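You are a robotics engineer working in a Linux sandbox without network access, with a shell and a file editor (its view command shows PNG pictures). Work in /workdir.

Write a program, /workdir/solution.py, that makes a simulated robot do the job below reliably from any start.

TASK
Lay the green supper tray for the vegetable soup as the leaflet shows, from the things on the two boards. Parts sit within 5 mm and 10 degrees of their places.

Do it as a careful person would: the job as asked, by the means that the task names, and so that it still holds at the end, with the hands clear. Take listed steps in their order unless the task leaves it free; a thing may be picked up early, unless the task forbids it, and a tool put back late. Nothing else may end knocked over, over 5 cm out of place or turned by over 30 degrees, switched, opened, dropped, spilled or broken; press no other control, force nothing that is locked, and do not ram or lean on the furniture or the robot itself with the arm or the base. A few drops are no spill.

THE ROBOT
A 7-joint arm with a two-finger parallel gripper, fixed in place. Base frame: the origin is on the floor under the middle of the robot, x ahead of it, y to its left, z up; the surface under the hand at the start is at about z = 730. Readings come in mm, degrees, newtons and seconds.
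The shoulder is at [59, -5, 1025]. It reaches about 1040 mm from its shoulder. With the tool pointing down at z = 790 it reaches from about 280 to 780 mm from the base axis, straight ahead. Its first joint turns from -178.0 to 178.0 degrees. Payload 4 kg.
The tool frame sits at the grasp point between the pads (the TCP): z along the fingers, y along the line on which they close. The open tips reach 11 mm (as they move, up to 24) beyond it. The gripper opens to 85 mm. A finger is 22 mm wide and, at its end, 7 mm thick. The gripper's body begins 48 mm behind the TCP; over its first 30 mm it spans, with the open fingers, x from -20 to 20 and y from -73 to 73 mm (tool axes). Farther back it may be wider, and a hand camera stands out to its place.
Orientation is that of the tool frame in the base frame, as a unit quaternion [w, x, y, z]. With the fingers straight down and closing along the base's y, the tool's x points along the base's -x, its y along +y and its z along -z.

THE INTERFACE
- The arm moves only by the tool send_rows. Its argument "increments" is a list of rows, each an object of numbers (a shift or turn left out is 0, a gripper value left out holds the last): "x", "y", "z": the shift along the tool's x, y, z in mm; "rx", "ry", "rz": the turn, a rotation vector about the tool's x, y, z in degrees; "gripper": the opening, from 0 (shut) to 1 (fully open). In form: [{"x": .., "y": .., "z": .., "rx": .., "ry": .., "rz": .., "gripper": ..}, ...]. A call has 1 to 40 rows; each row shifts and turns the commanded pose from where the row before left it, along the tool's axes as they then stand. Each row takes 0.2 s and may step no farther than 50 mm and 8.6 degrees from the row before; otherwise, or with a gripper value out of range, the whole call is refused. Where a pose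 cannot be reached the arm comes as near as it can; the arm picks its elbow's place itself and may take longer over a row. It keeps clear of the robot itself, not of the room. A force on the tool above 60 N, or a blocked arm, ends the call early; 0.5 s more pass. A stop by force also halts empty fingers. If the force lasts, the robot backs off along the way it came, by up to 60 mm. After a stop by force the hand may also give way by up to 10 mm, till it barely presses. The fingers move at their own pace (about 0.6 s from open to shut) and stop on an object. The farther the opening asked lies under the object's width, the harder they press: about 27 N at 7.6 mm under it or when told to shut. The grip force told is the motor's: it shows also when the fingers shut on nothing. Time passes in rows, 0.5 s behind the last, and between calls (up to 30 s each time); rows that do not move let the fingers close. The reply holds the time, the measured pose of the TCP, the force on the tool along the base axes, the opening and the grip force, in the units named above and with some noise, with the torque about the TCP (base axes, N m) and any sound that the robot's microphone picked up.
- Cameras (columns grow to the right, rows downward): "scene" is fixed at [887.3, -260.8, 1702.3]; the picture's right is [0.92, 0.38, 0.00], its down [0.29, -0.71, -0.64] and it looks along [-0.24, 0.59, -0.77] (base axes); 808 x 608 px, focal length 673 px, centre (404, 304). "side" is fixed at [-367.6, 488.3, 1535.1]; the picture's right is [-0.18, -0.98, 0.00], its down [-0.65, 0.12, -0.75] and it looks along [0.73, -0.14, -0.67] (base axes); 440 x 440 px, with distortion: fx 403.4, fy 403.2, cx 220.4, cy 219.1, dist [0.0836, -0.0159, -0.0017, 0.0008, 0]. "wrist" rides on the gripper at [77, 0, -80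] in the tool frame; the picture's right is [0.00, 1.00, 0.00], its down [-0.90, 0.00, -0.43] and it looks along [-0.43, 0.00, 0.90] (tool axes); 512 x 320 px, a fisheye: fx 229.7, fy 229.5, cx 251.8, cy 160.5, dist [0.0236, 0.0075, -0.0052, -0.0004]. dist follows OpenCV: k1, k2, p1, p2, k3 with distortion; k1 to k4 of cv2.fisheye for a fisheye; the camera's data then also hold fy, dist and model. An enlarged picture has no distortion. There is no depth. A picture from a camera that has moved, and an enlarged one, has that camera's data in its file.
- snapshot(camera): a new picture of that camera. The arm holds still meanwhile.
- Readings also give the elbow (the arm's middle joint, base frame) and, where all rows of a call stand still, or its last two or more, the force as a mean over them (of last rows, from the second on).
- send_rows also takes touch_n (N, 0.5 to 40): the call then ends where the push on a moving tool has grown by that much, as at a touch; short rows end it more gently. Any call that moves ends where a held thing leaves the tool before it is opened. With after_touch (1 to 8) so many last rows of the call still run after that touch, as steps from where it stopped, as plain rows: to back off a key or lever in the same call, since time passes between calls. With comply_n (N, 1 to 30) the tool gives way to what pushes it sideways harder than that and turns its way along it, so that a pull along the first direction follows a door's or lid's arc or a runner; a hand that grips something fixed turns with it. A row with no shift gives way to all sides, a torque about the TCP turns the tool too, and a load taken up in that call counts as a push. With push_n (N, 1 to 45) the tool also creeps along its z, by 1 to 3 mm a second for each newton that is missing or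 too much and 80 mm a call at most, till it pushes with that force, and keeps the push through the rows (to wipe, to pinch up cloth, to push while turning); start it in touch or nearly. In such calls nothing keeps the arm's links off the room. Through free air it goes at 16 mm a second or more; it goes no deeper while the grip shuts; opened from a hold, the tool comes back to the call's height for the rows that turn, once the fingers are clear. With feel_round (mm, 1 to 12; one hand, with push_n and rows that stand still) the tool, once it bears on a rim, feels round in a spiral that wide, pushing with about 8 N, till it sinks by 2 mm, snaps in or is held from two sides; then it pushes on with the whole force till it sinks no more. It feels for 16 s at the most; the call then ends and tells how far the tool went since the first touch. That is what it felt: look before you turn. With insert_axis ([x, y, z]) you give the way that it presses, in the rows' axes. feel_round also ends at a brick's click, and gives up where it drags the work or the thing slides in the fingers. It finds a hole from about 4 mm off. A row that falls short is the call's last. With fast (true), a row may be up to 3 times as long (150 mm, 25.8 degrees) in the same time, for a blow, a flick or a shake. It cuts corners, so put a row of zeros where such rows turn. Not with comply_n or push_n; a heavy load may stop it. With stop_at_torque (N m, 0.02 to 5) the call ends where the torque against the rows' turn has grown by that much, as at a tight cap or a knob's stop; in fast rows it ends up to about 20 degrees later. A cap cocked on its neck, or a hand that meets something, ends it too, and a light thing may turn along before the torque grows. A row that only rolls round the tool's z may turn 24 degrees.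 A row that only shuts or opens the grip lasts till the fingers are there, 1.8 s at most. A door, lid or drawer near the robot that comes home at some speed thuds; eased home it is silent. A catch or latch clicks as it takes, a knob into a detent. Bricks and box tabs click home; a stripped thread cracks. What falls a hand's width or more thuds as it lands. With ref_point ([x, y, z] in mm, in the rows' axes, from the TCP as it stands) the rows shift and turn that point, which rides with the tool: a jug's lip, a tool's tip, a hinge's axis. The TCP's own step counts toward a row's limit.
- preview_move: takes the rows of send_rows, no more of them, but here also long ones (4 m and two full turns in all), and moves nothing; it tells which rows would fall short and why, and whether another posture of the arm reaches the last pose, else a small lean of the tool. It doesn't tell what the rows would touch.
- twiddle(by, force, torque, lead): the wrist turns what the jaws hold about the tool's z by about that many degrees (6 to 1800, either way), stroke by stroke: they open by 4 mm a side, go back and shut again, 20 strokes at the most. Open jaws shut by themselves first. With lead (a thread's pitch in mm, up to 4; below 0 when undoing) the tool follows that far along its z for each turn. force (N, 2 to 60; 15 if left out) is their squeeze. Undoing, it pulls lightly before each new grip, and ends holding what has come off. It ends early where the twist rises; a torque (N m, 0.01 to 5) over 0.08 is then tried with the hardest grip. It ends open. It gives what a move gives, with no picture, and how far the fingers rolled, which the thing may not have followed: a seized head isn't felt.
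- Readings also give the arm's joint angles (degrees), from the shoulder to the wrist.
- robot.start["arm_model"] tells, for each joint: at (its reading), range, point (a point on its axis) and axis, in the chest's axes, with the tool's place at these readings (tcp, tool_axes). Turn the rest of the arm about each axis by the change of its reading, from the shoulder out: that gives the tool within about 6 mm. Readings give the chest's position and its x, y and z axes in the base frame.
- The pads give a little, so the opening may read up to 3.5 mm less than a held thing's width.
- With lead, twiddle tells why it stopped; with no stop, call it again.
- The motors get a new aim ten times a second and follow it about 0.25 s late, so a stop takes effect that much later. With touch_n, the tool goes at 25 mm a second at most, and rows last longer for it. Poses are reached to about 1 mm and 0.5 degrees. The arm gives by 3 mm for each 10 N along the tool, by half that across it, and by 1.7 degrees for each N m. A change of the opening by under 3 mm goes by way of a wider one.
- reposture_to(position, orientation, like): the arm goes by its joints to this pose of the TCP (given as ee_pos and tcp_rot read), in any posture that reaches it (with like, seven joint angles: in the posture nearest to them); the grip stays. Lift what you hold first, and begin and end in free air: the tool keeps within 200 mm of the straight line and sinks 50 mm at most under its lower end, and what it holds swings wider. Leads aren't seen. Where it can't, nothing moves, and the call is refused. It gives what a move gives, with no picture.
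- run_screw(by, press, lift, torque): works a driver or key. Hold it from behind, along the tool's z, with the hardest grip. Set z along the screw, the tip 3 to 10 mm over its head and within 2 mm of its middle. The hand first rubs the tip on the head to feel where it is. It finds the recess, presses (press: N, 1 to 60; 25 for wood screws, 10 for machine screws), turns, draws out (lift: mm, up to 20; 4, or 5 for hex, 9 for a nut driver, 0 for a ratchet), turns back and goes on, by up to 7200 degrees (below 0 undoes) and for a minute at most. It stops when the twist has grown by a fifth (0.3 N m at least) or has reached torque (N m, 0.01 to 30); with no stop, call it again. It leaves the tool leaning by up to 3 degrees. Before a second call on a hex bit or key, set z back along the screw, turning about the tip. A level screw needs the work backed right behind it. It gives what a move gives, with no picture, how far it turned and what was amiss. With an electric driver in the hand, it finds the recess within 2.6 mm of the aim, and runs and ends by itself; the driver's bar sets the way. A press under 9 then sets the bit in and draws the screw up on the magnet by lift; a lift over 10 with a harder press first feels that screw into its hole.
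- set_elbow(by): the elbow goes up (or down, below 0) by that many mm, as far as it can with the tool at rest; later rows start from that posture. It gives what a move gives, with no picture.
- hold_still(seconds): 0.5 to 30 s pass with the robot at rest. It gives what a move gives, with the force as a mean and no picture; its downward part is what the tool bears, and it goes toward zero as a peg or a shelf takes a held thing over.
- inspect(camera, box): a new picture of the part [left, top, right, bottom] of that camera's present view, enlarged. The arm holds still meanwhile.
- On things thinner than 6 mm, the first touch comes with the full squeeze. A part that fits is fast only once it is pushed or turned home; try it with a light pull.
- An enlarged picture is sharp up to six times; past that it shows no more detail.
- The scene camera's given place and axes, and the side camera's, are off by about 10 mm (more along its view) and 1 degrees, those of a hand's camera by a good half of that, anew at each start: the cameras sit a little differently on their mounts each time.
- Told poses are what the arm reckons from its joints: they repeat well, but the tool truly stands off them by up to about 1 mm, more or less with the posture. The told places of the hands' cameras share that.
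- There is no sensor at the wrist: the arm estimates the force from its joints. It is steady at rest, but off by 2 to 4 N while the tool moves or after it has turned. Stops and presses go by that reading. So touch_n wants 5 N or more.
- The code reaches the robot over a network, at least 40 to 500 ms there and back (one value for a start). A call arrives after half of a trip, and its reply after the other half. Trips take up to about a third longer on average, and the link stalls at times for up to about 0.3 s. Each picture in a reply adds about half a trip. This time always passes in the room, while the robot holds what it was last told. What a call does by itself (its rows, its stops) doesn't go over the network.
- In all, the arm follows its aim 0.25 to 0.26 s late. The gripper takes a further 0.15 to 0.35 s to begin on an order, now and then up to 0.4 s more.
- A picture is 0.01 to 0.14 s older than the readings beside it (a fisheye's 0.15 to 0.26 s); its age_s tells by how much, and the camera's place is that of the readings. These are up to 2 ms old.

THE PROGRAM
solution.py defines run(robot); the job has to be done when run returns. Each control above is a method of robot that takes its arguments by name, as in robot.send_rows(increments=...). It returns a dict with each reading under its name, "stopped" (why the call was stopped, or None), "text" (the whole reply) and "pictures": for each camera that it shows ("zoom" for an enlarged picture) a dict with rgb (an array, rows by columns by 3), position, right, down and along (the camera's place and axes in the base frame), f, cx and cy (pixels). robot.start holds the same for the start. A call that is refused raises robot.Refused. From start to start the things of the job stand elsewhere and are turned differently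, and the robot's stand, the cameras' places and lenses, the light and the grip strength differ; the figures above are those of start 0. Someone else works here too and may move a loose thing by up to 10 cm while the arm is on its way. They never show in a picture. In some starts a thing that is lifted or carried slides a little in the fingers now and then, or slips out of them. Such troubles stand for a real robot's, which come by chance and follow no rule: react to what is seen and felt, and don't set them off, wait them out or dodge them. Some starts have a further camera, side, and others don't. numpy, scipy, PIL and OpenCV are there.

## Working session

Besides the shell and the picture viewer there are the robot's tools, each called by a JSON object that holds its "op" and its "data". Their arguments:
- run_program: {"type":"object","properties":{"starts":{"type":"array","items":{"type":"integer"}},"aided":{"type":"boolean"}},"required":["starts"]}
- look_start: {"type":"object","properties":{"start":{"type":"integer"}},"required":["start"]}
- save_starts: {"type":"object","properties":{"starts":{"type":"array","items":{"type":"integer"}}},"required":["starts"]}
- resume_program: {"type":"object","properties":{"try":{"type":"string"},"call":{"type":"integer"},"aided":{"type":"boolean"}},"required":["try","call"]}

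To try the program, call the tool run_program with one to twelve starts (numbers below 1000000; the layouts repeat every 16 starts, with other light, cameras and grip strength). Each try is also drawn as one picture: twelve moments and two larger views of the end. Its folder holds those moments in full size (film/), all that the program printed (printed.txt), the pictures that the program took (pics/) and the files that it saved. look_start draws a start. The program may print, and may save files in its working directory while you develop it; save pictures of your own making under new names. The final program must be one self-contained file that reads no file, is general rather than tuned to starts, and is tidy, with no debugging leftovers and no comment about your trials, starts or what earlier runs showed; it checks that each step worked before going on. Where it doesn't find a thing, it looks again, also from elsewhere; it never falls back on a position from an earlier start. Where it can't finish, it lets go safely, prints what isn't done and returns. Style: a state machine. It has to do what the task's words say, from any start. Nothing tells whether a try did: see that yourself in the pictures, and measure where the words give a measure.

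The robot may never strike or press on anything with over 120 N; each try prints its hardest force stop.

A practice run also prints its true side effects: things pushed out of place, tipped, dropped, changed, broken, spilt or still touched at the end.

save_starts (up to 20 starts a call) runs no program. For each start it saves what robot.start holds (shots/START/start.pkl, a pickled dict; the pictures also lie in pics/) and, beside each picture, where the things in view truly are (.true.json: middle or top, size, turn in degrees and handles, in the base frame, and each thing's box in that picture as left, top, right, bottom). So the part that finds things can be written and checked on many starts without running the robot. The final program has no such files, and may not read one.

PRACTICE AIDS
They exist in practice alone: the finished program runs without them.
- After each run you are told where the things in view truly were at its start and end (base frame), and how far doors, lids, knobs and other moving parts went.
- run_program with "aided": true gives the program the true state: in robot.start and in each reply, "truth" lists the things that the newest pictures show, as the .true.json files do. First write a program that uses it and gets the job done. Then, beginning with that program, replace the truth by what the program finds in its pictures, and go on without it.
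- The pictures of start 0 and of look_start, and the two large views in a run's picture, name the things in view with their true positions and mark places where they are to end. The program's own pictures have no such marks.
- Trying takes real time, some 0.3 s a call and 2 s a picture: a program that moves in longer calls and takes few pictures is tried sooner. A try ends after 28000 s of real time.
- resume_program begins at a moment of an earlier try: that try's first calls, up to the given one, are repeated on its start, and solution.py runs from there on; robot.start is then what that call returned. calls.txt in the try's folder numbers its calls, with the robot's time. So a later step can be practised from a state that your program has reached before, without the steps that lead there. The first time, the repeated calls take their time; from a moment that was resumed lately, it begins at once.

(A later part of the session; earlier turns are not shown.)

```bash
cd /workdir && ls . src exp && cat src/a_base.py src/b_shape.py
```

```text
.:
__pycache__
build.sh
cal_test.py
col1.py
det1.py
det2.py
det3.py
dev.py
exp
hand_meas.py
mont.py
off.py
pics
plan.py
runs
sf1.py
sf2.py
sf3.py
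shapefit.py
shots
solution.py
src
start0
tr.py
viz

exp:
arm0.py
collect.py
d_fit0.py
hand.py
mech.py
survey.py

src:
a_base.py
b_shape.py
c_view.py
d_fit.py
e_models.py
f_table.py
g_arm.py
import functools
import typing

import cv2
import numpy as np
from scipy import ndimage
from scipy.spatial import ConvexHull
from scipy.spatial.transform import Rotation

# ---------------------------------------------------------------- geometry

UP = np.array([0.0, 0.0, 1.0])
FINGERS_DOWN = np.diag([1.0, -1.0, -1.0, 1.0])


def frame(shift=(0, 0, 0), turn=(0, 0, 0)):
    """A rigid transform from a shift (mm) and a rotation vector (degrees), or a stack of them."""
    shift, turn = np.broadcast_arrays(np.array(shift, float), np.array(turn, float))
    pose = np.zeros(shift.shape[:-1] + (4, 4))
    pose[..., :3, :3] = Rotation.from_rotvec(turn.copy(), degrees=True).as_matrix()
    pose[..., :3, 3], pose[..., 3, 3] = shift, 1
    return pose


def flat(x, y, z=0.0, yaw=0.0):
    return frame((x, y, z), (0, 0, yaw))


def inverse(pose):
    return np.linalg.inv(pose)


def apply(pose, points):
    """Transforms points by one pose, or a list of points by each of a stack of poses."""
    shift = pose[:3, 3] if pose.ndim == 2 else pose[..., None, :3, 3]
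    return np.asarray(points, float) @ pose[..., :3, :3].swapaxes(-1, -2) + shift


def raised(pose, height):
    return frame((0, 0, height)) @ pose


def unit(vectors):
    vectors = np.asarray(vectors, float)
    return vectors / np.maximum(np.linalg.norm(vectors, axis=-1, keepdims=True), 1e-9)


def wrap(angle, period=360.0):
    return (angle + period / 2) % period - period / 2


def bearing(vectors):
    return np.degrees(np.arctan2(vectors[..., 1], vectors[..., 0]))


def angle_between(a, b):
    return np.degrees(np.arccos(np.clip((unit(a) * unit(b)).sum(-1), -1, 1)))


def heading(angle):
    angle = np.radians(angle)
    return np.stack([np.cos(angle), np.sin(angle), np.zeros_like(angle)], -1)


def rotation_of(pose):
    return Rotation.from_matrix(pose[:3, :3]).as_rotvec(degrees=True)


def tilt_of(pose):
    return angle_between(pose[..., :3, 2], UP)


def difference(a, b):
    """Distance (mm) and angle (degrees) between two poses."""
    return np.linalg.norm(a[:3, 3] - b[:3, 3]), np.linalg.norm(rotation_of(inverse(a) @ b))


def tool_pose(point, yaw, lean=(0, 0)):
    """The tool pointing down with its camera side towards yaw, then leant about its own x and y."""
    return flat(*point, yaw) @ FINGERS_DOWN @ frame(turn=(*lean, 0))


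def yaw_and_lean(pose):
    """The inverse of tool_pose."""
    x, y, z, w = Rotation.from_matrix((pose @ FINGERS_DOWN)[:3, :3]).as_quat()
    yaw = wrap(2 * np.degrees(np.arctan2(z, w)))
    return yaw, rotation_of(inverse(tool_pose((0, 0, 0), yaw)) @ pose)[:2]


def grid(*axes):
    return np.stack(np.meshgrid(*axes, indexing="ij"), -1).reshape(-1, len(axes)).astype(float)


# ---------------------------------------------------------------- solids


class Solid:
    """A triangle mesh whose faces carry colour names, with any further visible lines (marks) on it."""

    def __init__(self, *pieces, marks=()):
        offsets = np.cumsum([0] + [len(piece[0]) for piece in pieces])
        self.vertices = np.concatenate([piece[0] for piece in pieces] + list(marks))
        self.faces = np.concatenate([piece[1] + offset for piece, offset in zip(pieces, offsets)])
        self.paint = np.concatenate([piece[2] for piece in pieces])
        corners = self.vertices[self.faces]
        spans = np.cross(corners[:, 1] - corners[:, 0], corners[:, 2] - corners[:, 0])
        self.normals, self.areas, self.middles = unit(spans), np.linalg.norm(spans, axis=1) / 2, corners.mean(1)
        halves = self.faces[:, [0, 1, 1, 2, 2, 0]].reshape(-1, 2)
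        order = np.lexsort(np.sort(halves, axis=1).T)
        self.edges, self.sides = halves[order[::2]], (order // 3).reshape(-1, 2)
        left, right = self.sides.T
        self.border = self.paint[left] != self.paint[right]
        self.crease = (self.normals[left] * self.normals[right]).sum(1) < 0.75
        starts = offsets[-1] + np.cumsum([0] + [len(mark) for mark in marks])
        self.marks = np.array([(start + i, start + (i + 1) % len(mark)) for start, mark in zip(starts, marks)
                               for i in range(len(mark))], int).reshape(-1, 2)
        self.low, self.high = self.vertices.min(0), self.vertices.max(0)
        self.centre = (self.low + self.high) / 2
        self.radius = np.linalg.norm(self.vertices - self.centre, axis=1).max()

    def cloud(self):
        """Points about a millimetre and a half apart all over the surface."""
        return self.surface(int(self.areas.sum() / 2))[0]

    def surface(self, count):
        """Evenly spread points on the surface, and the face that each lies on."""
        steps = np.arange(count) + 0.5
        faces = np.searchsorted(np.cumsum(self.areas), steps / count * self.areas.sum())
        across, along = np.sqrt(steps * 0.7549 % 1)[:, None], (steps * 0.5698 % 1)[:, None]
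        a, b, c = self.vertices[self.faces[faces]].transpose(1, 0, 2)
        return a + across * (b - a + along * (c - b)), faces


def loft(loops, paint, pose=np.eye(4)):
    """A closed skin over loops of equal length; paint names one colour, or one for each cap and band."""
    loops = np.array(loops, float)
    count, length = loops.shape[:2]
    paint = [paint] * (count + 1) if isinstance(paint, str) else paint
    vertices = np.concatenate([loops.reshape(-1, 3), loops[[0, -1]].mean(1)])
    here = np.arange(length)
    there, last = (here + 1) % length, (count - 1) * length
    bands = [np.c_[there, here, np.full(length, count * length)]]
    for start in range(0, last, length):
        bands.append(start + np.r_[np.c_[here, there, there + length], np.c_[here, there + length, here + length]])
    bands.append(np.c_[last + here, last + there, np.full(length, count * length + 1)])
    faces = np.concatenate(bands)
    if np.linalg.det(vertices[faces]).sum() < 0:
        faces = faces[:, ::-1]
    return apply(pose, vertices), faces, np.repeat(paint, [len(band) for band in bands])


def circle(radius, z=0.0, count=36):
    angles = np.linspace(0, 2 * np.pi, count, endpoint=False)
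    return np.c_[radius * np.cos(angles), radius * np.sin(angles), np.full(count, z)]


def lathe(profile, paint, count=36):
    return loft([circle(radius, z, count) for radius, z in profile], paint)


def rounded(length, width, corner, z):
    return [(x * (length / 2 - corner), y * (width / 2 - corner), z) + corner * heading(90 * quarter + angle)
            for quarter, (x, y) in enumerate([(1, 1), (-1, 1), (-1, -1), (1, -1)]) for angle in range(0, 91, 18)]


def box(low, high, paint, pose=np.eye(4)):
    (x0, y0, z0), (x1, y1, z1) = low, high
    return loft([[(x0, y0, z), (x1, y0, z), (x1, y1, z), (x0, y1, z)] for z in (z0, z1)], paint, pose)


def bar(start, end, half_x, half_y):
    """A box round a line: its frame and its half sizes."""
    start, end = np.array(start, float), np.array(end, float)
    along = unit(end - start)
    side = unit(np.cross(along, [1.0, 1e-3, 0.0]))
    pose = np.eye(4)
    pose[:3] = np.array([np.cross(side, along), side, along, (start + end) / 2]).T
    return pose, np.array([half_x, half_y, np.linalg.norm(end - start) / 2])


def boxes_solid(boxes):
    return Solid(*[box(-half, half, "black", pose) for pose, half in boxes])


# ---------------------------------------------------------------- the hand

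FULL_GAP = 85.0


def tip_reach(gap):
    """How far the finger tips stand beyond the TCP."""
    return np.sqrt(57.5 ** 2 - (gap / 2 - 5.7) ** 2) - 33.0


def hand_boxes(gap):
    """The hand as boxes in the tool frame; the two pads come first."""
    tip, face = tip_reach(gap), gap / 2
    swing = np.radians(46.0 * (1 - gap / FULL_GAP))
    knuckle_y, knuckle_z = 30.6 + 31.8 * np.cos(swing - 0.13), -83.5 + 31.8 * np.sin(swing - 0.13)
    finger = [((face + 3.3, tip - 37.5), (face + 3.3, tip), 11.0, 3.3),
              ((face + 10.0, tip - 45.0), (face + 10.0, tip - 6.3), 7.5, 3.5),
              ((13.0, -78.0), (face + 7.6, tip - 39.0), 19.5, 6.0),
              ((face + 8.0, tip - 43.0), (face + 30.0, tip - 50.0), 13.5, 5.5),
              ((knuckle_y, knuckle_z - 5.0), (face + 25.0, tip - 47.0), 13.5, 6.0),
              ((30.0, -84.0), (knuckle_y, knuckle_z), 6.0, 9.0)]
    boxes = [bar((0, side * a[0], a[1]), (0, side * b[0], b[1]), half_x, half_y)
             for a, b, half_x, half_y in finger for side in (1, -1)]
    return boxes + [bar((0, 0, -68), (0, 0, -48), 15, 27), bar((0, 0, -100), (0, 0, -68), 15, 41),
                    bar((0, 0, -200), (0, 0, -98), 37, 37), bar((0, 0, -350), (0, 0, -200), 46, 46),
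                    bar((-43, 0, -121), (-43, 0, -82), 12, 13), bar((86, 0, -110.5), (74.5, 0, -87), 12, 13),
                    bar((53, 0, -124), (53, 0, -104), 18, 5), bar((56, 0, -168), (56, 0, -135), 21, 46)]


@functools.cache
def hand_solid(gap):
    return boxes_solid(hand_boxes(gap))


@functools.cache
def fingers_solid(gap):
    """What the hand's own camera can see of the hand."""
    return boxes_solid(hand_boxes(gap)[:14])


@functools.cache
def hand_points(gap):
    """Points on the hand: a close-set group on the fingers, and one on all the rest."""
    boxes = hand_boxes(gap)
    groups = []
    for group, spacing in ((boxes[:4], 4.0), (boxes[4:], 14.0)):
        points = []
        for pose, half in group:
            spots = grid(*(np.linspace(-1, 1, int(2 * side / spacing) + 2) for side in half))
            points.append(apply(pose, half * spots[(abs(spots) == 1).sum(1) > (spacing < 10)]))
        groups.append(np.concatenate(points))
    return groups
```

```bash
cd /workdir && cat src/c_view.py src/d_fit.py
```

```text
# ---------------------------------------------------------------- pictures and cameras

# Against the cloth's white: log brightness, red over green, green over blue; then their spreads.
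COLOURS = {"cloth": (-0.10, 0.02, 0.00, 0.35, 0.040, 0.035), "pink": (-0.45, 0.30, -0.14, 0.35, 0.200, 0.090),
           "white": (-0.15, -0.02, 0.11, 0.32, 0.045, 0.050), "black": (-1.35, 0.03, 0.05, 0.40, 0.080, 0.080),
           "wood": (-0.42, 0.18, 0.40, 0.30, 0.040, 0.065), "walnut": (-1.25, 0.27, 0.30, 0.45, 0.080, 0.110),
           "toast": (-0.45, 0.22, 0.62, 0.32, 0.045, 0.100), "yellow": (-0.22, 0.145, 1.00, 0.30, 0.045, 0.220),
           "oil": (-0.20, 0.035, 0.66, 0.28, 0.035, 0.120), "green": (-0.90, -0.22, 0.58, 0.30, 0.100, 0.200),
           "tray": (-0.50, -0.54, 0.19, 0.35, 0.110, 0.060), "blue": (-1.30, -0.15, -0.27, 0.35, 0.080, 0.150),
           "red": (-0.92, 0.49, 0.40, 0.28, 0.080, 0.090), "purple": (-1.40, 0.46, -0.45, 0.35, 0.140, 0.180)}


class Camera:
    """A camera whose true place differs from the told one by a small correction."""

    def __init__(self, name, picture, tool):
        self.name, self.on_hand = name, name == "wrist"
        self.mount = (inverse(tool) if self.on_hand else np.eye(4)) @ told_pose(picture)
        self.f, self.centre = picture["f"], np.array([picture["cx"], picture["cy"]])
        self.size = np.array(picture["rgb"].shape[1::-1])
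        self.correction = np.eye(4)
        self.white = cloth_white([picture["rgb"]])

    def box(self, centre, radius, tool):
        """The part of the whole picture that shows a ball; None where its middle lies outside."""
        pose = (tool if self.on_hand else np.eye(4)) @ self.mount @ self.correction
        local = apply(inverse(pose), centre) + radius * np.array([(0, 0, 0), (1, 0, 0), (-1, 0, 0), (0, 1, 0), (0, -1, 0)])
        off_axis = np.radians(angle_between(local, UP))[:, None]
        pixels = self.centre + self.f * unit(local[:, :2]) * (off_axis if self.on_hand else np.tan(off_axis))
        if local[0, 2] < 0 or (pixels[0] < 0).any() or (pixels[0] > self.size).any():
            return None
        least = self.size.max() / 12
        low, high = np.minimum(pixels.min(0), pixels[0] - least), np.maximum(pixels.max(0), pixels[0] + least)
        return [int(edge) for edge in (*np.maximum(low, 0), *np.minimum(high, self.size))]


class View:
    """One pinhole picture with its camera's data, and the tool's pose and the robot's bodies when it was taken."""

    def __init__(self, picture, camera, tool, bodies):
        self.rgb = np.ascontiguousarray(picture["rgb"], dtype=np.uint8)
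        self.camera, self.tool, self.bodies = camera, tool, bodies
        self.told = told_pose(picture)
        self.f = picture["f"]
        self.centre = np.array([picture["cx"], picture["cy"]]) - 0.5
        self.size = np.array(self.rgb.shape[1::-1])
        self.own = np.eye(4)

    @property
    def pose(self):
        return self.told @ self.camera.correction @ self.own

    @property
    def eye(self):
        return self.pose[:3, 3]

    def colours(self):
        """For each named colour, how surely each pixel has it (0 to 255)."""
        smooth = cv2.GaussianBlur(self.rgb.astype(np.float32), (0, 0), 1.1)
        red, green, blue = cv2.split(np.log((smooth + 6) / (self.camera.white + 6)))
        features = (green, red - green, green - blue)
        odds = np.array([np.exp(-0.5 * sum(((feature - mean) / spread) ** 2
                                           for feature, mean, spread in zip(features, model[:3], model[3:])))
                         for model in COLOURS.values()])
        return dict(zip(COLOURS, (255 * odds / (odds.sum(0) + 0.01)).astype(np.uint8)))

    def colour_at(self, paints, pixels):
        """How surely the pixels have the colours named for their first axis; unknown colours count half."""
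        found = np.full(pixels.shape[:-1], 0.5)
        for paint in COLOURS.keys() & set(paints):
            found[paints == paint] = sample(self.colours[paint], pixels[paints == paint]) / 255
        return found

    def project(self, points):
        local = apply(inverse(self.pose), points)
        return local[..., :2] / np.maximum(local[..., 2:], 1.0) * self.f + self.centre

    def rays(self, pixels):
        local = np.concatenate([(pixels - self.centre) / self.f, np.ones_like(pixels[..., :1])], -1)
        return local @ self.pose[:3, :3].T

    def on_level(self, pixels, z):
        rays = self.rays(pixels)
        return self.eye + rays * ((z - self.eye[2]) / np.minimum(rays[..., 2:], -1e-3))

    def shows(self, pixels, margin=2):
        return ((pixels > margin) & (pixels < self.size - 1 - margin)).all(-1)

    def scale_at(self, point):
        """Pixels per mm at a point."""
        return self.f / max(apply(inverse(self.pose), point)[2], 1.0)


def told_pose(picture):
    pose = np.eye(4)
    axes = np.array([picture["right"], picture["down"], picture["along"]], float).T
    pose[:3, :3] = Rotation.from_matrix(axes).as_matrix()
    pose[:3, 3] = picture["position"]
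    return pose


def sample(image, pixels):
    """Bilinear look-up of an image at an array of pixel positions; zero outside."""
    shape = pixels.shape[:-1]
    count = int(np.prod(shape))
    if count == 0:
        return np.zeros(shape + image.shape[2:], image.dtype)
    padded = np.zeros((-(-count // 1024) * 1024, 2), np.float32)
    padded[:count] = np.clip(pixels.reshape(-1, 2), -1e4, 1e4)
    found = cv2.remap(image, padded.reshape(-1, 1024, 2), None, cv2.INTER_LINEAR)
    return found.reshape((-1,) + image.shape[2:])[:count].reshape(shape + image.shape[2:])


def pinkness(rgb):
    red, green, blue = cv2.split(cv2.GaussianBlur(rgb.astype(np.float32), (0, 0), 1.0))
    return np.clip((red + blue - 2 * green) / (red + green + blue + 30), 0, 1)


def cloth_white(pictures):
    """The colour of the bright ground between the cloth's pink flowers."""
    grounds = []
    for rgb in pictures:
        smooth = cv2.GaussianBlur(rgb.astype(np.float32), (0, 0), 0.8)
        red, green, blue = cv2.split(smooth)
        flowers = (pinkness(rgb) > 0.1) & (blue > 1.06 * green) & (red > 1.25 * green) & (red > 80)
        grounds.append(smooth[cv2.blur(flowers.astype(np.float32), (25, 25)) > 0.08])
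    ground = np.concatenate(grounds)
    if len(ground) < 500:
        return np.full(3, 180, np.float32)
    low, high = np.percentile(ground[:, 1], (60, 90))
    return np.median(ground[(ground[:, 1] >= low) & (ground[:, 1] <= high)], axis=0)


def cloth_matches(views, middle, table_z, search):
    """Tracks of tablecloth patches over the views: (patch, view, column, row) in each line."""
    step, half = 1.5, 14
    xs, ys = (np.arange(c - 750, c + 750, step) for c in middle[:2])
    plane = grid(xs, ys, [table_z]).reshape(len(xs), len(ys), 3)
    maps, covers = [], []
    for view in views:
        pixels = view.project(plane)
        sharp = (view.f * (view.eye[2] - table_z) / ((plane - view.eye) ** 2).sum(-1)) > 0.35
        cover = view.shows(pixels) & sharp
        maps.append(sample(pinkness(view.rgb), pixels) * cover)
        covers.append(cv2.erode(cover.astype(np.uint8), np.ones((2 * half + 5,) * 2)))
    reach = half + int(search / step)
    tracks = []
    corners = grid(np.arange(reach, len(xs) - reach, 20), np.arange(reach, len(ys) - reach, 20)).astype(int)
    for patch, (i, j) in enumerate(corners):
        cuts = {k: maps[k][i - half:i + half + 1, j - half:j + half + 1]
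                for k in range(len(views)) if covers[k][i, j]}
        cuts = {k: cut for k, cut in cuts.items() if cut.std() > 0.03}
        if len(cuts) < 2:
            continue
        first = max(cuts, key=lambda k: np.percentile(cuts[k], 70))
        found = {first: np.zeros(2)}
        for k in set(cuts) - {first}:
            score = cv2.matchTemplate(maps[k][i - reach:i + reach + 1, j - reach:j + reach + 1], cuts[first],
                                      cv2.TM_CCOEFF_NORMED)
            a, b = np.unravel_index(score.argmax(), score.shape)
            if score[a, b] > 0.88 and 0 < min(a, b) and max(a, b) < len(score) - 1:
                found[k] = np.array([a + peak_shift(*score[a - 1:a + 2, b]),
                                     b + peak_shift(*score[a, b - 1:b + 2])]) - (reach - half)
        if len(found) > 1:
            tracks += [(patch, k, *views[k].project(plane[i, j] + [*(shift * step), 0])) for k, shift in found.items()]
    return np.array(tracks).reshape(-1, 4)


def peak_shift(before, at, after):
    """Where the top of a parabola through three neighbouring values lies."""
    return 0.5 * (before - after) / np.minimum(before - 2 * at + after, -1e-9)



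def calibrate(views, middle, table_z):
    """Corrects the cameras until all views agree on the cloth's pattern; returns the table's height and the misfit."""
    cameras = list(dict.fromkeys(view.camera for view in views))
    hand_views = [view for view in views if view.camera.on_hand]
    spread = np.r_[np.tile([10, 10, 10, 1, 1, 1], len(cameras)),
                   np.tile([0.4, 0.4, 0.4, 0.05, 0.05, 0.05], len(hand_views)), 1.5]

    def misfits(values, tracks):
        changes = frame(*values[:-1].reshape(-1, 2, 3).swapaxes(0, 1))
        for camera, change in zip(cameras, changes):
            camera.correction = change
        for view, change in zip(hand_views, changes[len(cameras):]):
            view.own = change
        spots = np.zeros((len(tracks), 2))
        for k, view in enumerate(views):
            spots[tracks[:, 1] == k] = view.on_level(tracks[tracks[:, 1] == k, 2:], table_z + values[-1])[:, :2]
        _, patch, counts = np.unique(tracks[:, 0], return_inverse=True, return_counts=True)
        means = np.transpose([np.bincount(patch, axis) / counts for axis in spots.T])
        return (spots - means[patch]).ravel()

    values, scatter = np.zeros(len(spread)), np.inf
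    misfits(values, np.zeros((0, 4)))
    for search in (45, 6, 4):
        tracks = cloth_matches(views, middle, table_z + values[-1], search)
        if len(tracks) < 100:
            return table_z, np.inf
        errors = misfits(values, tracks)
        for _ in range(6):
            slopes = np.transpose([misfits(values + 1e-3 * way, tracks) - errors for way in np.eye(len(values))]) * 1e3
            scatter = max(1.5 * np.median(abs(errors)), 0.1)
            weights = 1 / (1 + (errors / (2 * scatter)) ** 2) / max(scatter, 0.3) ** 2
            normal = slopes.T @ (slopes * weights[:, None]) + np.diag(spread ** -2)
            values = values - np.linalg.solve(normal, slopes.T @ (weights * errors) + values / spread ** 2)
            errors = misfits(values, tracks)
    return table_z + values[-1], scatter
# ---------------------------------------------------------------- matching solids to pictures

SCATTER = np.r_[np.zeros((1, 6)), np.random.default_rng(0).normal(size=(63, 6))]


class Sighting(typing.NamedTuple):
    """A fitted pose, the shares of its edges and colours that the pictures bear out, and how many views show it."""
    pose: np.ndarray
    support: float = 0.0
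    fill: float = 0.0
    seen: float = 0.0

    @property
    def merit(self):
        return self.support * min(self.fill / 0.5, 1.0)


def hidden(points, view, bodies):
    """Which points the bodies (solid, pose) hide from a view."""
    to_camera = inverse(view.pose)
    local = apply(to_camera, points)
    depth = np.maximum(local[:, 2], 1.0)
    rays = (local / depth[:, None]).astype(np.float32)
    covered = local[:, 2] < 5
    for solid, pose in bodies:
        placed = to_camera @ pose
        centre = apply(placed, solid.centre)
        near = (np.linalg.norm(np.cross(unit(rays), centre), axis=1) < solid.radius) & ~covered
        if not near.any():
            continue
        facing = ((apply(inverse(placed), (0, 0, 0)) - solid.middles) * solid.normals).sum(1) > 1e-3
        a, b, c = apply(placed, solid.vertices)[solid.faces[facing]].transpose(1, 0, 2)
        walls = np.array([np.cross(b, c), np.cross(c, a), np.cross(a, b)])
        walls = (walls / (walls[0] * a).sum(1)[:, None]).astype(np.float32)
        shares = rays[near] @ walls.transpose(0, 2, 1)
        covered[near] = ((shares.min(0) > 0) & (shares.sum(0) * (depth[near, None] - 2.5) > 1)).any(1)
    return covered


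def contour(solid, pose, view, bodies, count=160):
    """Visible points on the solid's edges: place, outward normal in the picture, colour, weight, whether a border."""
    eye = apply(inverse(pose), view.eye)
    front = (((eye - solid.middles) * solid.normals).sum(1) > 0)[solid.sides]
    border = (front[:, 0] != front[:, 1]) | (front.all(1) & solid.border)
    chosen = np.flatnonzero(border | (front.all(1) & solid.crease))
    edges = np.r_[np.where(front[chosen, :1], solid.edges[chosen], solid.edges[chosen, ::-1]), solid.marks]
    faces = np.r_[np.where(front[chosen, 0], *solid.sides[chosen].T), np.zeros(len(solid.marks), int)]
    weights = np.r_[np.where(border[chosen], 1.0, 0.4), np.ones(len(solid.marks))]
    border = np.r_[border[chosen], np.zeros(len(solid.marks), bool)]
    corners = apply(pose, solid.vertices)[edges]
    spans = np.diff(view.project(corners), axis=1)[:, 0]
    lengths = np.linalg.norm(spans, axis=1) + 1e-6
    ends = np.cumsum(lengths)
    spots = (np.arange(count) + 0.5) / count * ends[-1]
    which = np.searchsorted(ends, spots)
    share = ((ends[which] - spots) / lengths[which])[:, None]
    points = corners[which, 0] * share + corners[which, 1] * (1 - share)
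    keep = view.shows(view.project(points))
    keep[keep] = ~hidden(points[keep], view, [(solid, pose)] + bodies + view.bodies)
    which = which[keep]
    return points[keep], unit(spans[which, ::-1] * (-1, 1)), solid.paint[faces[which]], weights[which], border[which]


def edge_candidates(view, pixels, normals, paints, border, scale, reach):
    """The likeliest edges within reach (mm) along each normal: their offsets (mm) and merits (0 to 1)."""
    depth, sharpness = max(round(1.8 * scale), 2), max(0.3 * scale, 1.1)
    offsets = np.arange(-int(reach * scale) - 2 * depth, int(reach * scale) + 2 * depth + 1)
    spots = pixels[:, None] + offsets[:, None] * normals[:, None]
    sideways = (normals[:, ::-1] * (1, -1))[:, None] * sharpness
    rgb = np.mean([sample(view.rgb, spots + k * sideways) for k in (-2, -1, 0, 1, 2)], axis=0, dtype=np.float32)
    grey = rgb.mean(2, keepdims=True)
    slope = ndimage.gaussian_filter1d(2.5 * rgb - 1.5 * grey, sharpness, axis=1, order=1) * sharpness
    strength = np.linalg.norm(slope / (ndimage.uniform_filter1d(grey, 2 * depth + 1, axis=1) + 15), axis=2)
    colour = ndimage.uniform_filter1d(view.colour_at(paints, spots), depth | 1, axis=1)
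    inside, outside = np.roll(colour, depth, axis=1), np.roll(colour, -depth, axis=1)
    agreement = np.where(border[:, None], inside * (1 - 0.5 * outside), np.maximum(inside, outside))
    before, after = np.roll(strength, 1, axis=1), np.roll(strength, -1, axis=1)
    peaks = (strength > before) & (strength >= after) & (abs(offsets) <= reach * scale) & view.shows(spots, 4)
    merits = peaks * strength ** 2 / (strength ** 2 + 0.05 ** 2) * (0.3 + 0.7 * agreement)
    places = (offsets + peak_shift(before, strength, after).clip(-1, 1)) / scale
    best = np.argsort(-merits, axis=1)[:, :5]
    return np.take_along_axis(places, best, 1), np.take_along_axis(merits, best, 1)


def edge_system(solid, pose, views, bodies, pivot, reach):
    """Edge candidates of all views, and how each edge point moves with the pose and with its view's own error."""
    nudges = pivot @ frame(*(0.1 * np.eye(6)).reshape(6, 2, 3).swapaxes(0, 1)) @ inverse(pivot)
    rows = []
    for k, view in enumerate(views):
        points, normals, paints, weights, border = contour(solid, pose, view, bodies)
        if len(points) < 8:
            continue
        pixels, scale = view.project(points), view.scale_at(points.mean(0))
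        slopes = np.zeros((len(points), 6 + 2 * len(views)))
        slopes[:, :6] = ((view.project(apply(nudges, points)) - pixels) * normals).sum(2).T / (0.1 * scale)
        slopes[:, 6 + 2 * k:8 + 2 * k] = normals * (0.3 if view.camera.on_hand else 0.9)
        candidates = edge_candidates(view, pixels, normals, paints, border, scale, max(reach, 4 / scale))
        rows.append((slopes, *candidates, weights * min(scale, 1.5), np.full(len(points), 0.7 / scale)))
    return [np.concatenate(column) for column in zip(*rows)]


def fit(solid, guess, views, bodies, spread, pivot=None):
    """The pose that suits the views best; spread gives the guess's doubt along and about the pivot's axes."""
    pivot = frame(guess[:3, 3]) if pivot is None else pivot
    spread = np.array(spread, float)
    stiffness = np.r_[spread ** -2, np.ones(2 * len(views))]
    doubt = spread[:3].max() + np.radians(spread[3:].max()) * solid.radius / 2
    change, pose, support = np.zeros(6), guess, 0.0
    for reach, scatter in ((min(2.5 * doubt + 2, 28), 1.0), (min(doubt + 2, 7), 0.2), (2.5, 0.0)):
        system = edge_system(solid, pose, views, bodies, pivot, reach)
        if not system:
            return Sighting(guess)
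        slopes, places, merits, weights, grain = system
        starts = SCATTER[:int(63 * scatter) + 1] * spread * scatter
        values = np.pad(starts, ((0, 0), (0, 2 * len(views))))
        anchor = np.r_[change, np.zeros(2 * len(views))]
        for tolerance in np.geomspace(reach / 2.5, max(reach / 12, 0.5), 6):
            width = np.hypot(tolerance, grain)
            gaps = (places - (values @ slopes.T)[..., None]).astype(np.float32)
            pulls = merits * np.exp(-0.5 * (gaps / width[:, None]) ** 2)
            best = pulls.argmax(2)[..., None]
            gap, pull = (np.take_along_axis(table, best, 2)[..., 0] for table in (gaps, pulls))
            weighted = slopes.T * (pull * weights / (4 * np.hypot(0.5, width / 3) ** 2))[:, None]
            drive = weighted @ gap[..., None] - (stiffness * (values + anchor))[..., None]
            values = values + np.linalg.solve(weighted @ slopes + np.diag(stiffness), drive)[..., 0]
        supports = pull @ weights / weights.sum()
        winner = (supports - 0.002 * (stiffness * (values + anchor) ** 2)[:, :6].sum(1)).argmax()
        change, support = change + values[winner, :6], supports[winner]
        pose = pivot @ frame(values[winner, :3], values[winner, 3:6]) @ inverse(pivot) @ pose
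    return Sighting(pose, support, *colour_fill(solid, pose, views, bodies))


def colour_fill(solid, pose, views, bodies):
    """How well the solid's visible surface has its colours, and the sum of its visible shares over the views."""
    points, faces = solid.surface(200)
    points, normals = apply(pose, points), solid.normals[faces] @ pose[:3, :3].T
    total = weight = seen = 0.0
    for view in views:
        facing = (unit(view.eye - points) * normals).sum(1).clip(0) * (solid.paint[faces] != "any")
        facing[facing > 0] *= ~hidden(points[facing > 0], view, [(solid, pose)])
        pixels = view.project(points)
        visible = facing * view.shows(pixels)
        visible[visible > 0] *= ~hidden(points[visible > 0], view, bodies + view.bodies)
        total += visible @ view.colour_at(solid.paint[faces], pixels)
        weight += visible.sum()
        seen += visible.sum() / max(facing.sum(), 1e-6)
    return total / max(weight, 1e-6), seen


def colour_volume(paints, views, points):
    """How far all views that show a point agree that it has one of the colours."""
    roots, counts = np.zeros(points.shape[:-1], np.float32), np.zeros(points.shape[:-1], np.float32)
    middle = points.reshape(-1, 3).mean(0)
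    for view in views:
        coarse = grid(*(np.arange(4, size, 8) for size in view.size[::-1]))[:, ::-1]
        clear = ~hidden(view.on_level(coarse, middle[2]), view, view.bodies)
        clear = cv2.resize(clear.reshape(len(range(4, view.size[1], 8)), -1).astype(np.float32), tuple(view.size))
        share = cv2.blur(sum(view.colours[paint] / np.float32(255) for paint in paints), (5, 5))
        found = sample(np.dstack([np.sqrt(share.clip(0)) * clear, clear]), view.project(points))
        roots += found[..., 0]
        counts += found[..., 1]
    return (roots / (counts + 0.3)) ** 2


def probes(solid, attitude):
    """Points within the solid's coloured skin, and points a little beside it."""
    points, faces = solid.surface(100)
    within = apply(attitude, (points - solid.normals[faces])[solid.paint[faces] != "any"])
    beside = apply(attitude, solid.surface(3000)[0]) + 15 * heading(137.5 * np.arange(3000))
    walls = ConvexHull(apply(attitude, solid.vertices)[:, :2]).equations
    beside = beside[(beside[:, :2] @ walls[:, :2].T + walls[:, 2]).max(1) > 6]
    return within, beside[::len(beside) // 60 + 1]


def proposals(solid, attitudes, views, region, half, levels, cell=5.0):
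    """Rough poses in a region (its frame and half sizes) where the colours form the solid's shape, best first."""
    corners = apply(attitudes, solid.vertices)
    pad = int((abs(corners[..., :2]).max() + 15) / cell) + 2
    counts = [int(2 * side / cell) + 1 for side in half]
    axes = [np.arange(-pad, count + pad) * cell - side for count, side in zip(counts, half)]
    axes.append(np.arange(0, corners[..., 2].max() + max(levels) + 2 * cell, cell))
    points = apply(region, grid(*axes)).reshape(*map(len, axes), 3)
    volume = np.ascontiguousarray(colour_volume(COLOURS.keys() & set(solid.paint), views, points).transpose(2, 0, 1))

    def mean_at(spots):
        cells = np.round(spots / cell).astype(int) + (pad, pad, 0)
        return sum(volume[max(k, 0), i:i + counts[0], j:j + counts[1]] for i, j, k in cells) / len(cells)

    trials, scores = [], []
    for attitude in attitudes:
        within, beside = probes(solid, attitude)
        trials += [raised(attitude, level) for level in levels]
        scores += [mean_at(within + level * UP) - mean_at(beside + level * UP) for level in levels]
    best, choice = np.max(scores, axis=0), np.argmax(scores, axis=0)
    tops = np.argwhere((best == ndimage.maximum_filter(best, 5)) & (best > max(0.4 * best.max(), 0.05)))
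    return [region @ flat(i * cell - half[0], j * cell - half[1]) @ trials[choice[i, j]]
            for i, j in sorted(tops.tolist(), key=lambda top: -best[tuple(top)])]
```

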